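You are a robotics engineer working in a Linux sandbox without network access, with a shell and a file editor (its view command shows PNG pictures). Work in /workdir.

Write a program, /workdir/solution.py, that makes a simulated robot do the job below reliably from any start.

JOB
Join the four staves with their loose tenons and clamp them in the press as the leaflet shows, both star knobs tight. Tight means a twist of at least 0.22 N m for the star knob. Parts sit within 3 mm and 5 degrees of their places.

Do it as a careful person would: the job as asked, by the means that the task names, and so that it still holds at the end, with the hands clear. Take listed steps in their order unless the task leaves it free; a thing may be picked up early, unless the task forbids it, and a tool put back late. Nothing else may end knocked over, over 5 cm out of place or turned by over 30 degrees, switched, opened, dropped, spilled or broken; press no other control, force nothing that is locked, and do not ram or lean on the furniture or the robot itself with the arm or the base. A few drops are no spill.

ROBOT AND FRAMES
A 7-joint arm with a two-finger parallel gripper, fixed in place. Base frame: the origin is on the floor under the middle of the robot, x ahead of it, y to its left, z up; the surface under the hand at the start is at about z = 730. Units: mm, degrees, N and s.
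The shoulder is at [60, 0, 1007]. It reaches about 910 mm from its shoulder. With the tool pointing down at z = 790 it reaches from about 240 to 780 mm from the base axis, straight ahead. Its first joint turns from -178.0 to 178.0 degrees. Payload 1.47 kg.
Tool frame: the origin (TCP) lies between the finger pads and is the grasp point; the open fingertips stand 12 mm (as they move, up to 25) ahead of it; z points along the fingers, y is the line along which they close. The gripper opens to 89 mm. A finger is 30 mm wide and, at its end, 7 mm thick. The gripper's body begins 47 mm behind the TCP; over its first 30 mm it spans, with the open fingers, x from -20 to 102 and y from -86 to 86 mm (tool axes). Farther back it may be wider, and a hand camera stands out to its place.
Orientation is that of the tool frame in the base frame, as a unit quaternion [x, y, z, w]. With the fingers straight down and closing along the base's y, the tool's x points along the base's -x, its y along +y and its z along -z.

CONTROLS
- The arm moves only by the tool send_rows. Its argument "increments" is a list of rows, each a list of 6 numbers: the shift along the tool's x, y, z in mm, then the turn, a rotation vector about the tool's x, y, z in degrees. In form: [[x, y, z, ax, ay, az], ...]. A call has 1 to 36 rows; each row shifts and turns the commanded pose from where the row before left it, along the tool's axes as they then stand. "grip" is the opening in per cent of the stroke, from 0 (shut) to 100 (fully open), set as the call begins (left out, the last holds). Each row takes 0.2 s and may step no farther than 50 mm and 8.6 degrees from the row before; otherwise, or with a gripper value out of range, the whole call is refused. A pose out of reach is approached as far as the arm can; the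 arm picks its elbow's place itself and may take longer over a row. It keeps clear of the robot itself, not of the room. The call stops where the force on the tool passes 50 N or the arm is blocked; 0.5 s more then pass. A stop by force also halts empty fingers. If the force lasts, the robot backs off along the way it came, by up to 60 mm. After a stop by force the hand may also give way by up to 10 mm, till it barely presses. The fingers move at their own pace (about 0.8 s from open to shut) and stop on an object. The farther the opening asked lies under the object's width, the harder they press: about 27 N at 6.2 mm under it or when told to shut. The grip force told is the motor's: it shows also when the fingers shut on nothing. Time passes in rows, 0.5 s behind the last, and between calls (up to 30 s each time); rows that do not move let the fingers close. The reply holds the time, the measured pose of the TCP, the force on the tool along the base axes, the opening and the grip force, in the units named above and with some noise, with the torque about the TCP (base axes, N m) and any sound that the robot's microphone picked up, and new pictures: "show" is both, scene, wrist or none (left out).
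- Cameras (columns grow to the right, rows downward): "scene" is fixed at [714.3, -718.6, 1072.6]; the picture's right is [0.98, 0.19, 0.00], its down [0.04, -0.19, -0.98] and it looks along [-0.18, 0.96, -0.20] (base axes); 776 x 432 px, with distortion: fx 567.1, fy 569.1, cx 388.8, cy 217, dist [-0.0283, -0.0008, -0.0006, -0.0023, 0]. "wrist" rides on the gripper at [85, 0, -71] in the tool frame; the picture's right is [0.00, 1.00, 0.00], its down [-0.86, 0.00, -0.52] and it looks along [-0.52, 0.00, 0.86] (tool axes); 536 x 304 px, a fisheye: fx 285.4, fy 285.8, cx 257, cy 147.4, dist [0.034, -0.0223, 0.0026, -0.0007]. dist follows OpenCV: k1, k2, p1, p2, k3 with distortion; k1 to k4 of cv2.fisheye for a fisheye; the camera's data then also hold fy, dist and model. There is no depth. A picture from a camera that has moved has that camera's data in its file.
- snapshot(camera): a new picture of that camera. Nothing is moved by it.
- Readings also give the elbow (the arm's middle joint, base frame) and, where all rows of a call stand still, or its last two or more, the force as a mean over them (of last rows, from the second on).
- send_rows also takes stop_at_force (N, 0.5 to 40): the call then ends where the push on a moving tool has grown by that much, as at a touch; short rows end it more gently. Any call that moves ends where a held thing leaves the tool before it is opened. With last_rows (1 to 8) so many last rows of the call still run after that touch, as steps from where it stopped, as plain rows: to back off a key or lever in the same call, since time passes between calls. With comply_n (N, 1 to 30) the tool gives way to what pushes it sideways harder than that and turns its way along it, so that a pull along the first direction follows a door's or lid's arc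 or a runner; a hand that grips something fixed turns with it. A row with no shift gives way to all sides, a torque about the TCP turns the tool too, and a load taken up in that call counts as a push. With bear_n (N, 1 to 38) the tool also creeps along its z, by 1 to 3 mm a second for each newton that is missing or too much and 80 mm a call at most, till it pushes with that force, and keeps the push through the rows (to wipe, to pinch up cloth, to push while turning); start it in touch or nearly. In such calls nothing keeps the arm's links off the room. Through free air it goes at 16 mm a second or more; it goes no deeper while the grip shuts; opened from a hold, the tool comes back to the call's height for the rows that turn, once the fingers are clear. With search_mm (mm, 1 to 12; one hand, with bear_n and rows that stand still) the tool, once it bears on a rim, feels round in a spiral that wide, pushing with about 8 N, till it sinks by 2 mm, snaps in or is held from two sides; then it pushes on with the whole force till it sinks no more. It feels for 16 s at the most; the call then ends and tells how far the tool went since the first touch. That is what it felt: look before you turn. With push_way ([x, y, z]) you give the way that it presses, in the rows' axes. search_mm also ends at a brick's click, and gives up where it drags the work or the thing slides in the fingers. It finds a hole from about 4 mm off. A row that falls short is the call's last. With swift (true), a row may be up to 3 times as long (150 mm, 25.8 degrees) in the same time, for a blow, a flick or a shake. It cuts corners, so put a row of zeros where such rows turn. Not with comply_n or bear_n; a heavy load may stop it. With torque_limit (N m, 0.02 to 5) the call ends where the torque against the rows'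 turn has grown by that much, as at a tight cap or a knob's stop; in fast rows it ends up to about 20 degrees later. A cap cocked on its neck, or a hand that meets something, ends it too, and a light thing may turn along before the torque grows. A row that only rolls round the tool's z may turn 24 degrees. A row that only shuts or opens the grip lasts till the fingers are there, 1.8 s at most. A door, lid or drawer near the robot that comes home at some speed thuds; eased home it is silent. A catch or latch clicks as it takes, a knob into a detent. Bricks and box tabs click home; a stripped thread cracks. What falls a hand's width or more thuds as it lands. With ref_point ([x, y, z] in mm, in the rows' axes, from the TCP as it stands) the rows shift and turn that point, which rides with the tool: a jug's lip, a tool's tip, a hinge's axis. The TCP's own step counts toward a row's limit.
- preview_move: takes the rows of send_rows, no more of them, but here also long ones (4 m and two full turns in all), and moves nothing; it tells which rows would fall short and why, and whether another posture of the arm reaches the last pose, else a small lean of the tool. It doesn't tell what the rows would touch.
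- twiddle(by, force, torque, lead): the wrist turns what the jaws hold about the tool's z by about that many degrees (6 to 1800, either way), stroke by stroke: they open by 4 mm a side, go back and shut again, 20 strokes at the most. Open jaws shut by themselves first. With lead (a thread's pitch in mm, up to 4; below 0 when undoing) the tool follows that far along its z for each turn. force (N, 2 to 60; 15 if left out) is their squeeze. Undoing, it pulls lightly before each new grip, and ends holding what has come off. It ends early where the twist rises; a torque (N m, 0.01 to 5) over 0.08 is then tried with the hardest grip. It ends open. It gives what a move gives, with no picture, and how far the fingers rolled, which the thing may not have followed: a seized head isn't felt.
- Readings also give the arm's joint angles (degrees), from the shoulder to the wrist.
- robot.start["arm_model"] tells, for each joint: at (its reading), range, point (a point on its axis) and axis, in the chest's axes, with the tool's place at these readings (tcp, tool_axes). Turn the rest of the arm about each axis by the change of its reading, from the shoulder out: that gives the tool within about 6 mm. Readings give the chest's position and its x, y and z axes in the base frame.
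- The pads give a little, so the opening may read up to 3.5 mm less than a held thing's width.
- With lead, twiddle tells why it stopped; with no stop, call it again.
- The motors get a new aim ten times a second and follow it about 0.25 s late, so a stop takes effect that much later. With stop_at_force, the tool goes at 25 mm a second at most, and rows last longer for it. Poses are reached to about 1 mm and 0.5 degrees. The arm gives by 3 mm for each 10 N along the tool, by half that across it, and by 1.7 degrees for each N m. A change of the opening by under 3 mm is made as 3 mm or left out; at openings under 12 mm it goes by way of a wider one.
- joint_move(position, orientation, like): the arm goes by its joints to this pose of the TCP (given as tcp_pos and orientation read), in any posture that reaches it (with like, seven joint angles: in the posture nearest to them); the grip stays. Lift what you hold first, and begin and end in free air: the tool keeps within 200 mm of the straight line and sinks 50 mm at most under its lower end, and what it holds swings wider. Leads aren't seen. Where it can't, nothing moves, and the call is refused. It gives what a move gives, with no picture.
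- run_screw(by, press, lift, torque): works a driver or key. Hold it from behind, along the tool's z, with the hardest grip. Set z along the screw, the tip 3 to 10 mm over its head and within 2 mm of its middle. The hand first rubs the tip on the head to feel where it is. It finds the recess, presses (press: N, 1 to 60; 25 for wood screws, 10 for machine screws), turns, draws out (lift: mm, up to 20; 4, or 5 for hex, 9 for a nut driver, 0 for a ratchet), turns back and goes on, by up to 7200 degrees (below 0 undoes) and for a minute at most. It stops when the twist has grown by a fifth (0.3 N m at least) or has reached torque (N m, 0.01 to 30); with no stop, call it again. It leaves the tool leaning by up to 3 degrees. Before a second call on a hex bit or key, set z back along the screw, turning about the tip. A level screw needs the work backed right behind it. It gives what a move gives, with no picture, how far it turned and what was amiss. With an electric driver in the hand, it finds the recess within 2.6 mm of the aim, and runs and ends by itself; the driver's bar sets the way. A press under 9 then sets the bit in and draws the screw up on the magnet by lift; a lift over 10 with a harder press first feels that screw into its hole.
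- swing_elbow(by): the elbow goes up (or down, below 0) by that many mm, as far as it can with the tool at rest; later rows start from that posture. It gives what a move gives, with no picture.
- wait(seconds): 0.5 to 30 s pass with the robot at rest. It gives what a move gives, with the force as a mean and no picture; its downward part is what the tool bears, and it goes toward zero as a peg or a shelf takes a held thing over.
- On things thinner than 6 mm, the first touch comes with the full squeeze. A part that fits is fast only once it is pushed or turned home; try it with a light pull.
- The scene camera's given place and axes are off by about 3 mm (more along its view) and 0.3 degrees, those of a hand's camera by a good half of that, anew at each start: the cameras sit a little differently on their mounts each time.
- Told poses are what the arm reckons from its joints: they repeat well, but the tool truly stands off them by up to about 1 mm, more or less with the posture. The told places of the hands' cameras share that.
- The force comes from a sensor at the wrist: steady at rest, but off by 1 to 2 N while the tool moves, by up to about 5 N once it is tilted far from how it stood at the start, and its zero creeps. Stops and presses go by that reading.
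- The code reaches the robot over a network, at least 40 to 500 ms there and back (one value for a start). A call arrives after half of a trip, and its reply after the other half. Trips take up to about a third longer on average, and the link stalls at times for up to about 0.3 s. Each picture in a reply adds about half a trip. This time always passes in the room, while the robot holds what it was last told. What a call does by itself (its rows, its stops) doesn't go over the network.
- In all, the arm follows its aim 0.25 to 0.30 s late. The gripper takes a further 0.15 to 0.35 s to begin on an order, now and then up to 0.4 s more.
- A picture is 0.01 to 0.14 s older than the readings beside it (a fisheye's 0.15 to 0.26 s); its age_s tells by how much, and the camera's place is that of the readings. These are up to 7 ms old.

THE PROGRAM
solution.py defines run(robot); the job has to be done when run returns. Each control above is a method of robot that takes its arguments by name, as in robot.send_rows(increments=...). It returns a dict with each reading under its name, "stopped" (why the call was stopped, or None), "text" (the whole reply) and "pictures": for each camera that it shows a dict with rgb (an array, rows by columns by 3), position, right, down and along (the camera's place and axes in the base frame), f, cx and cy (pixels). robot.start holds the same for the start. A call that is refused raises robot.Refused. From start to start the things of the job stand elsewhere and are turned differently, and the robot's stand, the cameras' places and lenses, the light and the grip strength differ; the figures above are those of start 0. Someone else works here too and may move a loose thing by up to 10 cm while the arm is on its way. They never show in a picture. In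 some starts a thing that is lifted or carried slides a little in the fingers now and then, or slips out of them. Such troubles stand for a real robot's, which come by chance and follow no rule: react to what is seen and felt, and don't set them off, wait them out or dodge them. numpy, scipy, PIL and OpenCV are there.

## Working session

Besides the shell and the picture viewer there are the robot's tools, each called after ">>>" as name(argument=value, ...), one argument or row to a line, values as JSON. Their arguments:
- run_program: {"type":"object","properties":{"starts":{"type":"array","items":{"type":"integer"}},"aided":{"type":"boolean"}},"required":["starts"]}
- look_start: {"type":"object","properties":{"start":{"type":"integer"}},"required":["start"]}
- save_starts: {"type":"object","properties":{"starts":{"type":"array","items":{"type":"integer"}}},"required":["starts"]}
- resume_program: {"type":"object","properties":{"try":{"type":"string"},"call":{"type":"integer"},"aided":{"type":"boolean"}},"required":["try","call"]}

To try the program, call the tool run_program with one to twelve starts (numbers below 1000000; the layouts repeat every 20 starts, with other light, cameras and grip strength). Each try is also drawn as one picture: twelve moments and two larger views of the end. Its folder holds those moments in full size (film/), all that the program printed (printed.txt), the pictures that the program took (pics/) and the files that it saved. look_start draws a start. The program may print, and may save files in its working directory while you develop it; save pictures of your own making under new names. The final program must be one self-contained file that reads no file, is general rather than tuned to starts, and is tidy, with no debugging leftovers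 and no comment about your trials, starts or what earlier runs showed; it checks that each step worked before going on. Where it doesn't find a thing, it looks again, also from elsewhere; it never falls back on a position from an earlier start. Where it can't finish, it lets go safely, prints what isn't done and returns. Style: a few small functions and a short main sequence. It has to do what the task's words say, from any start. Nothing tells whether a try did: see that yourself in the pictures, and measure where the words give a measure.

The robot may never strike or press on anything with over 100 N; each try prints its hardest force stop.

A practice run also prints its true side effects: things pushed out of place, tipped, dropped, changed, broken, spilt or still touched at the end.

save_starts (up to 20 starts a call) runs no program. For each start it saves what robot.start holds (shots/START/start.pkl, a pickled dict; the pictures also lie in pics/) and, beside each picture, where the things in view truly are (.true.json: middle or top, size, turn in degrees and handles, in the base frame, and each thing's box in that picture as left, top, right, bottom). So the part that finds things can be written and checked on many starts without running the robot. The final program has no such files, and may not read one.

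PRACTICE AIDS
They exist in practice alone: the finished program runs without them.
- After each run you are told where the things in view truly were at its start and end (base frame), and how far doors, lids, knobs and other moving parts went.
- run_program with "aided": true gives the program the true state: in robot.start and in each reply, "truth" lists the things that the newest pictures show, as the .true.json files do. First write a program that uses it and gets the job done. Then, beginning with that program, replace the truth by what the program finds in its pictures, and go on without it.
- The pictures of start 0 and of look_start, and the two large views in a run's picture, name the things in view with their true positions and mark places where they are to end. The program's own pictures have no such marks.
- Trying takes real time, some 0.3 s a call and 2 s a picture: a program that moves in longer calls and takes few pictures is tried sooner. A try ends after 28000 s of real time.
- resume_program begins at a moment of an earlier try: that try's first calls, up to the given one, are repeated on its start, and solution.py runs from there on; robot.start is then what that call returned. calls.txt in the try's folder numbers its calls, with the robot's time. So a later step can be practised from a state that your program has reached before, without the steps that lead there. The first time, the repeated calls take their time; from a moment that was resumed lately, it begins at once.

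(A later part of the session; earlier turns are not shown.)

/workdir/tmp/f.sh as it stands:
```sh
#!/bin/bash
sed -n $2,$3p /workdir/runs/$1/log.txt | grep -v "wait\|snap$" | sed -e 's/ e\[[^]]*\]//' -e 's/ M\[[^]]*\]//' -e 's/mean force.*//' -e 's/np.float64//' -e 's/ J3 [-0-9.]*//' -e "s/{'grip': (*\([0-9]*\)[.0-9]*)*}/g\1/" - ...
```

View /workdir/tmp/a.png

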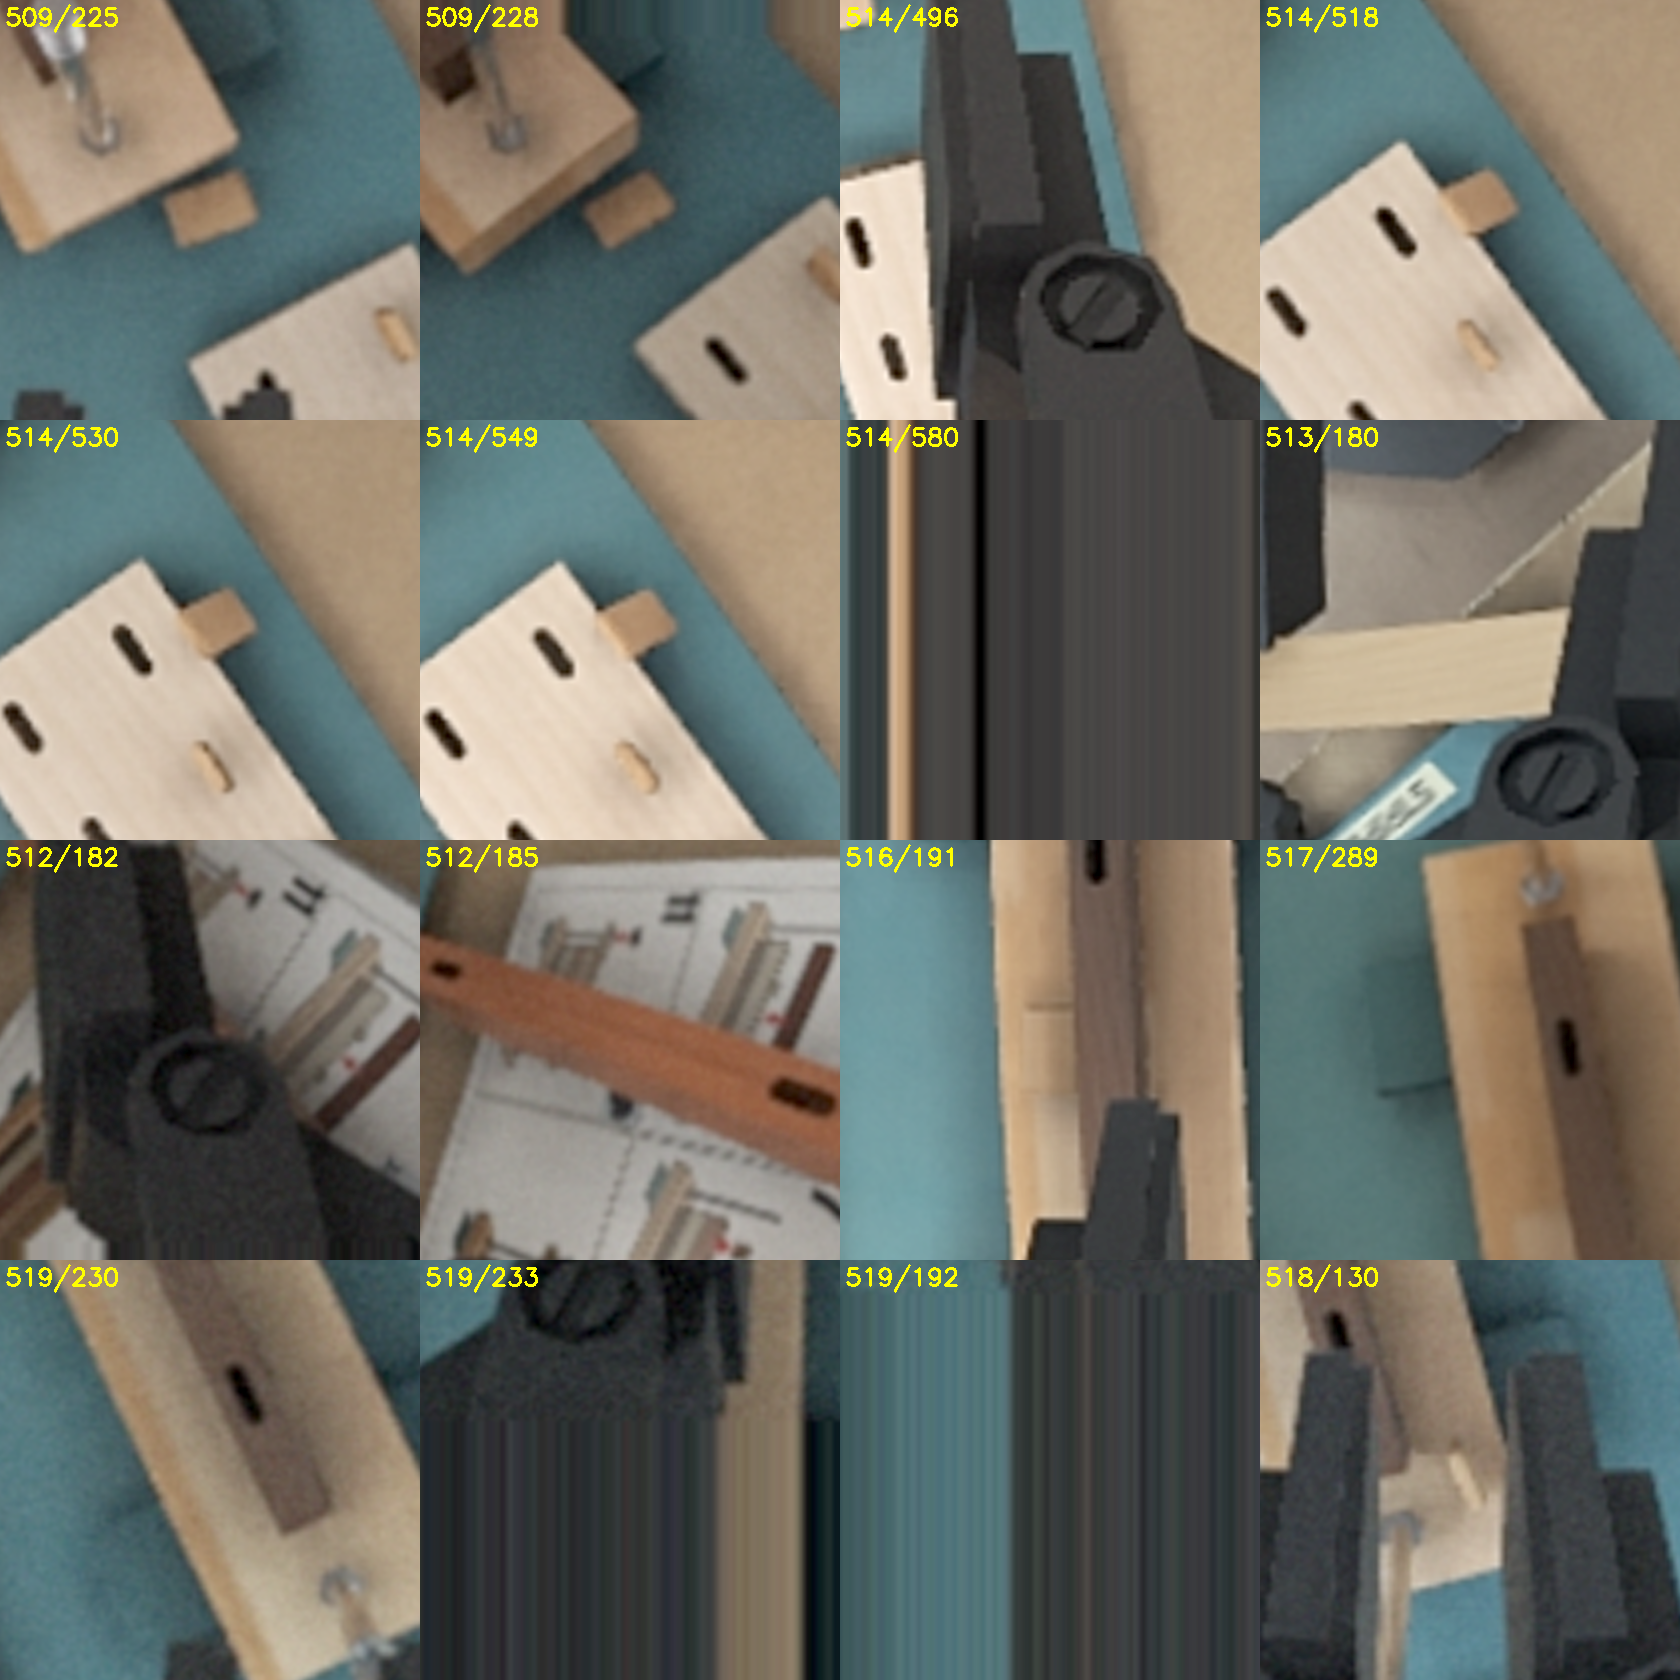

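```bash
cd /workdir; n=$(grep -n "^DROP tenon 0.38" runs/035_start514/log.txt | cut -d: -f1); tmp/f.sh 035_start514 $((n+4)) $((n+75)) 150 | grep -v "^ [0-9]* join\|easiest_grasp: None"
```

```text
drop: the tenon slipped out of the fingers
 493 send1 g15 [535.4 -172.6 1098.3] F[0.9 0.1 0.6] op14 J7 -123.6 
> locate tenon @call 493
find: tenon met 0.56 [605.7 -263.4 743.1] y90.5 t90 T[595 -263 752] y90 t135 d(local)[0.5 8.9 4.3]
> rearrange tenon @call 499
> drag_clear tenon @call 499
 501 send8 g0 [607.3 -262.9 860] F[0.6 -0.1 1.1] op0.0/23 J7 -26.2 
 502 send23 f5 [609.4 -263.5 780.3] F[2.3 -0.3 4.5] op0 J7 -26.3 
 503 send10 f2.5 [609.1 -263.8 778.8] F[0.9 -0.3 1.1] op0 J7 -26.3 STOP4
 504 send14 {'bear_n': 4} [632.4 -263.1 767.4] F[0.9 0 1.4] op0 J7 -25.3 
 505 send12 [631.5 -264.1 1049.5] F[0.7 0.2 1.2] op0 J7 -25.3 
 506 send1 g15 [631.5 -264.1 1049.8] F[0.5 0.2 1.2] op14 J7 -25.3 
> locate tenon @call 506
refit: tenon met 0.18 [633.7 -262.6 743.1] y90.2 t90 moved [0.7 0. 3. 0. ] T[592 -263 752] y91 t136 d(local)[-0.2 8.9 -26.7]
find: tenon met 0.52 [603.4 -261.6 743.1] y88.3 t90 T[592 -263 752] y91 t136 d(local)[-1.7 8.9 3.6]
find: tenon met 0.60 [603.2 -262. 743.1] y88.3 t90 T[592 -263 752] y91 t136 d(local)[-1.4 8.9 3.8]
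> rearrange tenon @call 518
> drag_clear tenon @call 518
 520 send8 g0 [604.7 -261.4 861.1] F[0.8 0.1 1.2] op0.0/22 J7 -26.2 
 521 send23 f5 [606.8 -261.8 780.7] F[1 0.4 1.4] op0 J7 -26.3 STOP23
 522 send14 {'bear_n': 4} [631.4 -261.5 770.4] F[1 0 1] op0 J7 -25.3 
 523 send12 [631.3 -261.7 1050] F[1 0.5 1.1] op0 J7 -25.2 
 524 send1 g15 [631.2 -261.6 1049.9] F[1 0.5 1.1] op14 J7 -25.2 
> locate tenon @call 524
refit: tenon met 0.22 [632.8 -262. 743.1] y90.2 t90 moved [0.2 0. 4.6 0. ] T[592 -263 752] y91 t136 d(local)[-0.9 8.9 -25.8]
find: tenon met 0.58 [602.7 -261. 743.1] y89.2 t90 T[592 -263 752] y91 t136 d(local)[-2.2 8.9 4.3]
> rearrange tenon @call 530
> drag_clear tenon @call 530
 532 send8 g0 [604.2 -261.4 860.6] F[1.1 0.6 1.2] op0.0/23 J7 -25.7 
 533 send23 f5 [606.6 -261.6 780.6] F[2.9 -0.2 5.1] op0 J7 -25.7 
 534 send10 f2.5 [607.8 -261.2 778.8] F[1.3 0.6 1.2] op0 J7 -25.7 STOP4
 535 send14 {'bear_n': 4} [632.5 -261.4 768.7] F[1.2 0.5 1] op0 J7 -24.7 
 536 send12 [632.8 -261.9 1050.1] F[0.9 0.5 0.9] op0 J7 -24.8 
 537 send1 g15 [632.8 -261.9 1050] F[0.8 0.5 1.1] op14 J7 -24.8 
> locate tenon @call 537
```

```bash
cd /workdir; wc -l src/*.py; cat tmp/build.py
```

```text
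   89 src/a_geometry.py
  135 src/b_parts.py
   94 src/c_vision.py
  264 src/d_find.py
  130 src/e_arm.py
  159 src/f_plan.py
  176 src/g_look.py
  352 src/h_work.py
 1399 total
import sys,glob
s=''.join(open(f).read() for f in sorted(glob.glob('/workdir/src/[a-z]_*.py')))
for f in sys.argv[1:]: s+=open(f'/workdir/tmp/{f}.py').read()
open('/workdir/solution.py','w').write(s); compile(s,'s','exec'); print(s.count('\n'),'lines')
```

```bash
cd /workdir; cat src/a_geometry.py src/b_parts.py src/c_vision.py
```

```text
"""Stack four staves with loose tenons in the panel press; clamp them with bar, spacers and knobs.

Poses are 4x4 matrices in the base frame (mm, degrees). A thing's own frame lies in the middle
of its top face, with x along its length and z up.
"""
from contextlib import suppress
from copy import copy
from dataclasses import dataclass
from functools import cache
from itertools import product, takewhile
from typing import NamedTuple

import cv2
import numpy as np
from numpy.linalg import inv, norm
from scipy.spatial.transform import Rotation


class Trouble(Exception):
    """A step did not work out."""


def expect(condition, complaint):
    if not condition:
        raise Trouble(complaint)


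# ---------------------------------------------------------------- geometry

def rigid(rotation, position):
    pose = np.eye(4)
    pose[:3, :3], pose[:3, 3] = rotation, position
    return pose


def frame(x=0, y=0, z=0, yaw=0, pitch=0, roll=0):
    return rigid(Rotation.from_euler("ZYX", [yaw, pitch, roll], degrees=True).as_matrix(), [x, y, z])


def from_row(row):
    """The pose for a shift and a rotation vector."""
    return rigid(cv2.Rodrigues(np.radians(row[3:]))[0], row[:3])


def to_row(pose):
    return np.r_[pose[:3, 3], Rotation.from_matrix(pose[:3, :3]).as_rotvec(degrees=True)]


def apply(pose, points):
    return points @ pose[:3, :3].T + pose[:3, 3]


def raised(pose, height):
    return frame(z=height) @ pose


def apart(pose, other):
    return norm((pose - other)[:3, 3])


def unit(vectors):
    return vectors / (norm(vectors, axis=-1, keepdims=True) + 1e-9)


def heading(vector):
    return np.degrees(np.arctan2(vector[1], vector[0]))


def tilt(pose):
    return np.degrees(np.arccos(np.clip(pose[2, 2], -1, 1)))


def lattice(*spans, spacing=9):
    """Points that fill a box, given its span along each axis."""
    return np.array(list(product(*(np.linspace(a, b, 2 + int(abs(b - a) / spacing)) for a, b in spans))))


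def rectangle(length, width):
    return np.array([[1, -1], [1, 1], [-1, 1], [-1, -1]]) * [length / 2, width / 2]


def circle(diameter, sides=16, lobes=0):
    angle = np.arange(sides) * 2 * np.pi / sides
    return (diameter / 2 + lobes * np.cos(6 * angle))[:, None] * np.c_[np.cos(angle), np.sin(angle)]


def oblong(length, width):
    end = circle(width, 8)[[6, 7, 0, 1, 2]] + [(length - width) / 2, 0]
    return np.r_[end, -end]


# ---------------------------------------------------------------- the parts and the job

def prism_edges(outline, wall):
    """Samples on the edges of an upright prism: point, tangent and the normals of both faces."""
    up, samples = np.array([0, 0, 1.0]), []
    corners = np.c_[outline, np.zeros(len(outline))]
    for before, corner, after in zip(np.roll(corners, 1, 0), corners, np.roll(corners, -1, 0)):
        along, count = unit(after - corner), max(1, int(norm(after - corner) ** 0.6))
        side, last_side = np.cross(along, up), np.cross(unit(corner - before), up)
        tops = corner + np.outer((np.arange(count) + 0.8) / (count + 0.6), after - corner)
        samples += [[top, along, up, side if wall else up] for top in tops]
        if wall:
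            samples += [[top - wall * up, along, -up, side] for top in tops]
            samples += [[corner - share * wall * up, up, last_side, side] for share in (0.25, 0.5, 0.75)]
    return np.array(samples)


def moved_edges(pose, edges):
    return edges @ pose[:3, :3].T + np.r_[pose[None, :3, 3], np.zeros((3, 3))]


class Shape:
    """A prism with holes in its top and bottom faces.

    colour: log brightness, log red/green and log green/blue, all against those of the mat.
    wall: how much of the height shows as a side wall. bite: how far the fingers reach down it.
    extras: further solid boxes, as (middle, size).
    """

    def __init__(self, outline, height, colour, holes=(), holes_below=(), wall=None, bite=0, extras=()):
        self.outline, self.height, self.colour, self.bite = outline, height, np.float32(colour), bite
        self.length, self.width = np.ptp(outline, axis=0)
        self.round, self.long = self.length < 1.2 * self.width, self.length > 200
        self.lobed = self.round and np.ptp(norm(outline, axis=1)) > 1
        self.holes, self.holes_below, self.wall = holes, holes_below, wall or height
        self.edges = np.concatenate([prism_edges(outline, self.wall), *(prism_edges(hole, 0) for hole in holes),
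                                     *(moved_edges(self.face(2), prism_edges(hole, 0)) for hole in holes_below)])
        self.boxes = [((0, 0, -height / 2), (self.length, self.width, height)), *extras]

    def face(self, quarter):
        """The frame of the top (0), the bottom (2) or a side (1, 3), with z pointing out of it."""
        return frame(z=-self.height / 2, roll=90 * quarter) @ frame(z=(self.height, self.width)[quarter % 2] / 2)

    def joined(self, *others):
        """This shape with others set on it, each given as (shape, pose)."""
        whole = copy(self)
        for shape, pose in others:
            whole.edges = np.r_[whole.edges, moved_edges(pose, shape.edges)]
            whole.boxes = whole.boxes + [(apply(pose, np.array(middle)), size) for middle, size in shape.boxes]
        return whole

    def points(self):
        return np.r_[self.edges[:, 0], [[0, 0, -self.height]]]


def pair(outline, x):
    return [outline + [x, 0], outline - [x, 0]] if x else []


def stave(height, mortises_above, mortises_below, colour):
    mortise = oblong(20.6, 6.6)
    return Shape(rectangle(228, 18), height, colour, pair(mortise, mortises_above), pair(mortise, mortises_below), bite=22)


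def star_knob(colour):
    star = Shape(circle(37, 36, lobes=2.4), 13, colour, [BORE], bite=15)
    knob = star.joined((Shape(circle(18, 12), 10, colour, (), [BORE]), frame(z=-13)))
    knob.height = 23
    return knob


ROD_X, ROD_HEIGHT, BORE = 138, 185, circle(9.4, 8)
RODS = [(Shape(circle(8, 12), ROD_HEIGHT, (0, 0, 0)), frame(x, 0, ROD_HEIGHT)) for x in (-ROD_X, ROD_X)]
FEET = [((x, 0, -36), (50, 150, 12)) for x in (-110, 110)]
WALL_AND_WINDOW = [((-740, 93, 0), (4000, 200, 2000)), ((0, 70, 500), (1200, 200, 1000)), ((0, 45, 10), (1200, 200, 20))]
SHAPES = {
    "sill": Shape(rectangle(1200, 200), 30, (0, 0, 0), extras=WALL_AND_WINDOW),
    "mat": Shape(rectangle(860, 330), 10, (0, 0, 0), extras=[((0, 0, -60), (3000, 3000, 100))]),
    "leaflet": Shape(rectangle(420, 297), 100, (0.7, 0.41, 0.09), wall=0.5, extras=[((0, 0, 0), (420, 297, 8))]),
    "press": Shape(rectangle(320, 80), 42, (0.63, 0.56, 0.30), [rectangle(228.8, 18.8)], wall=30, extras=FEET).joined(*RODS),
    "block": Shape(rectangle(150, 90), 17, (0.53, 0.51, 0.20)),
    "walnut": stave(42, 70, 0, (-0.24, 0.65, 0.22)),
    "maple": stave(34, 45, 70, (0.87, 0.43, 0.17)),
    "cherry": stave(36, 80, 45, (0.06, 0.92, 0.40)),
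    "beech": stave(38, 0, 80, (0.58, 0.60, 0.37)),
    "bar": Shape(rectangle(320, 32), 22, (0.35, 0.61, 0.45), *[pair(circle(10.6, 8), ROD_X)] * 2, bite=17),
    "tenon": Shape(oblong(20, 6), 30, (0.38, 0.62, 0.36), bite=12.5),
    "spacer": Shape(circle(24), 10, (0.72, 0.38, 0.06), [BORE], [BORE], bite=7.5),
    "knob": star_knob((-0.58, 0.37, 0.02)),
}
STAVES, EITHER_WAY_UP = {"walnut", "maple", "cherry", "beech"}, {"bar", "tenon", "spacer"}
SOCKETS = [frame(x, y, 18) for x in (-50, 0, 50) for y in (-24, 24)]
SILL_FROM_MAT = frame(740, 405, 248)


@dataclass(eq=False)
class Thing:
    """Something on the table.

    base: the thing that it sits in or on and moves with. tries: how often it was sent for.
    missed: it was not where it seemed to be.
    """
    name: str
    pose: np.ndarray
    base: "Thing" = None
    tries: int = 0
    missed: bool = False

    @property
    def shape(self):
        return SHAPES[self.name]


class Step(NamedTuple):
    """A part's top goes to (x, 0, z) in the frame of a landmark; its slot, tenons or rods take it in by depth."""
    part: str
    landmark: str
    x: float
    z: float
    depth: float


BOARD = [
    Step("walnut", "press", 0, 30, 12), Step("tenon", "walnut", -70, 15, 15), Step("tenon", "walnut", 70, 15, 15),
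    Step("maple", "press", 0, 64, 15), Step("tenon", "maple", -45, 15, 15), Step("tenon", "maple", 45, 15, 15),
    Step("cherry", "press", 0, 100, 15), Step("tenon", "cherry", -80, 15, 15), Step("tenon", "cherry", 80, 15, 15),
    Step("beech", "press", 0, 138, 15),
]
CLAMP = [
    Step("bar", "press", 0, 160, 47),
    Step("spacer", "press", -ROD_X, 170, 25), Step("spacer", "press", ROD_X, 170, 25),
    Step("knob", "press", -ROD_X, 201, 7.5), Step("knob", "press", ROD_X, 201, 7.5),
]


# ---------------------------------------------------------------- fitting shapes to pictures

class View:
    """A wrist picture in colours relative to the mat's, and the pose of the camera that took it."""

    def __init__(self, picture, camera):
        self.lens, self.camera = picture, camera
        self.image = cv2.GaussianBlur(picture["rgb"].astype(np.float32), (0, 0), 0.6) + 10
        red, green, blue = self.image.transpose(2, 0, 1)
        teal = (green > 1.15 * red) & (green ** 2 > 1.15 * red * blue)
        self.shows_mat = teal.mean() > 0.02
        self.image /= np.median(self.image[teal], 0) if self.shows_mat else np.float32([66, 99, 105])

    def hide(self, points):
        """Blank out what lies behind a solid with these points."""
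        hull = cv2.convexHull(np.int32(self.pixels(apply(inv(self.camera), points)).round()))
        cv2.fillConvexPoly(self.image, hull, (np.nan,) * 3)

    def pixels(self, points):
        """Fisheye projection of points given in the camera's frame."""
        angle = np.arctan2(norm(points[..., :2], axis=-1), points[..., 2])
        radius = angle * np.polyval([*self.lens["dist"][3::-1], 1], angle ** 2)
        scale, centre = [self.lens["f"], self.lens["fy"]], [self.lens["cx"], self.lens["cy"]]
        return np.float32(unit(points[..., :2]) * radius[..., None] * scale + centre)

    def sample(self, points):
        """The colours at a grid of points given in the camera's frame; nan where they do not show."""
        if not points.size:
            return points
        return cv2.remap(self.image, self.pixels(points), None, cv2.INTER_LINEAR, borderValue=(np.nan,) * 3)


def strongest_steps(colours, places, reach):
    """For rows of colours sampled at half-pixel places: where each row's edge is, and how clear (0 to 1)."""
    slope = norm(colours[:, 2:] - colours[:, :-2], axis=2)
    before, here, after, places = slope[:, :-2], slope[:, 1:-1], slope[:, 2:], places[2:-2]
    contrast = np.where((here >= before) & (here >= after), here / colours[:, 2:-2].mean(2), 0)
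    best = np.arange(len(here)), (contrast / (contrast + 0.15) * np.exp(-0.7 * (places / reach) ** 2)).argmax(1)
    fraction = np.clip((after - before)[best] / ((2 * here - before - after)[best] + 1e-6), -1, 1)
    return places[best[1]] + fraction / 4, contrast[best] ** 2 / (contrast[best] ** 2 + 0.1 ** 2)


def unblocked(points, eye, boxes):
    """Which points are seen from the eye past all the boxes."""
    middles, sizes = np.array(boxes).transpose(1, 0, 2)[:, :, None]
    ends = [(middles + side * (sizes / 2 - 1) - points) / (eye - points + 1e-9) for side in (-1, 1)]
    return np.all(np.maximum(np.minimum(*ends).max(2), 0) > np.maximum(*ends).min(2), axis=0)


def edge_offsets(view, shape, pose, reach):
    """Search across the visible edges of a thing, whose pose is given in the camera's frame.

    Returns for each sample the offset of the edge in pixels, its clarity, and how that offset
    answers to a small move of the thing (6 values) and of the camera (6 more).
    """
    points, tangents, *faces = shape.edges.transpose(1, 0, 2)
    rays = points - inv(pose)[:3, 3]
    facing = sum((rays * face).sum(1) < 0 for face in faces)
    shown = (facing == 1) | (facing == 2) & (np.abs(tangents[:, 2]) < 0.5)
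    if len(shape.boxes) > 1:
        shown &= unblocked(points, inv(pose)[:3, 3], shape.boxes)
    points, across = points[shown], unit(np.cross(rays, tangents))[shown]
    pixel = norm(rays[shown], axis=1, keepdims=True) / view.lens["f"]
    places = np.arange(-reach - 1, reach + 1.1, 0.5)
    colours = view.sample(apply(pose, points[:, None] + (across * pixel)[:, None] * places[:, None]))
    seen = np.isfinite(colours).all((1, 2))
    turned = across @ pose[:3, :3].T
    answer = np.c_[across, np.radians(np.cross(points, across)),
                   -turned, -np.radians(np.cross(apply(pose, points), turned))] / pixel
    return *strongest_steps(colours[seen], places, reach), answer[seen]


def fit(views, shape, guess, spread, reaches=(6, 4, 3, 2, 2)):
    """Pull a shape's edges onto those in the views.

    spread: how far the guess (6 values) and the camera's mount (6 more, if given) may be off.
    Returns the share of the edges that were met, along both level axes, the pose, and the mount's correction.
    """
    free, change, prior = len(spread), np.zeros(12), np.diag(1 / np.square(spread))
    for reach in reaches:
        pose, mount = guess @ from_row(change[:6]), from_row(change[6:])
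        found = [edge_offsets(view, shape, inv(view.camera @ mount) @ pose, reach) for view in views]
        offset, clarity, answer = (np.concatenate(column) for column in zip(*found))
        answer, step = answer[:, :free], np.zeros(free)
        for width in reach * np.array([1, 0.5, 0.25, 0.2]):
            weighted = answer.T * clarity / (1 + ((offset - answer @ step) / width) ** 2) ** 2
            step = np.linalg.solve(weighted @ answer + prior, weighted @ offset - prior @ change[:free])
        change[:free] += step
    met = clarity * np.exp(-(offset - answer @ step) ** 2)
    level = np.delete(unit(answer[:, :3]) ** 2, np.abs(guess[2, :3]).argmax(), 1)
    share = np.sqrt(np.prod((met @ level + met.sum() / (2 * len(met) + 10)) / (level.sum(0) + 1)))
    return share, guess @ from_row(change[:6]), from_row(change[6:])
```

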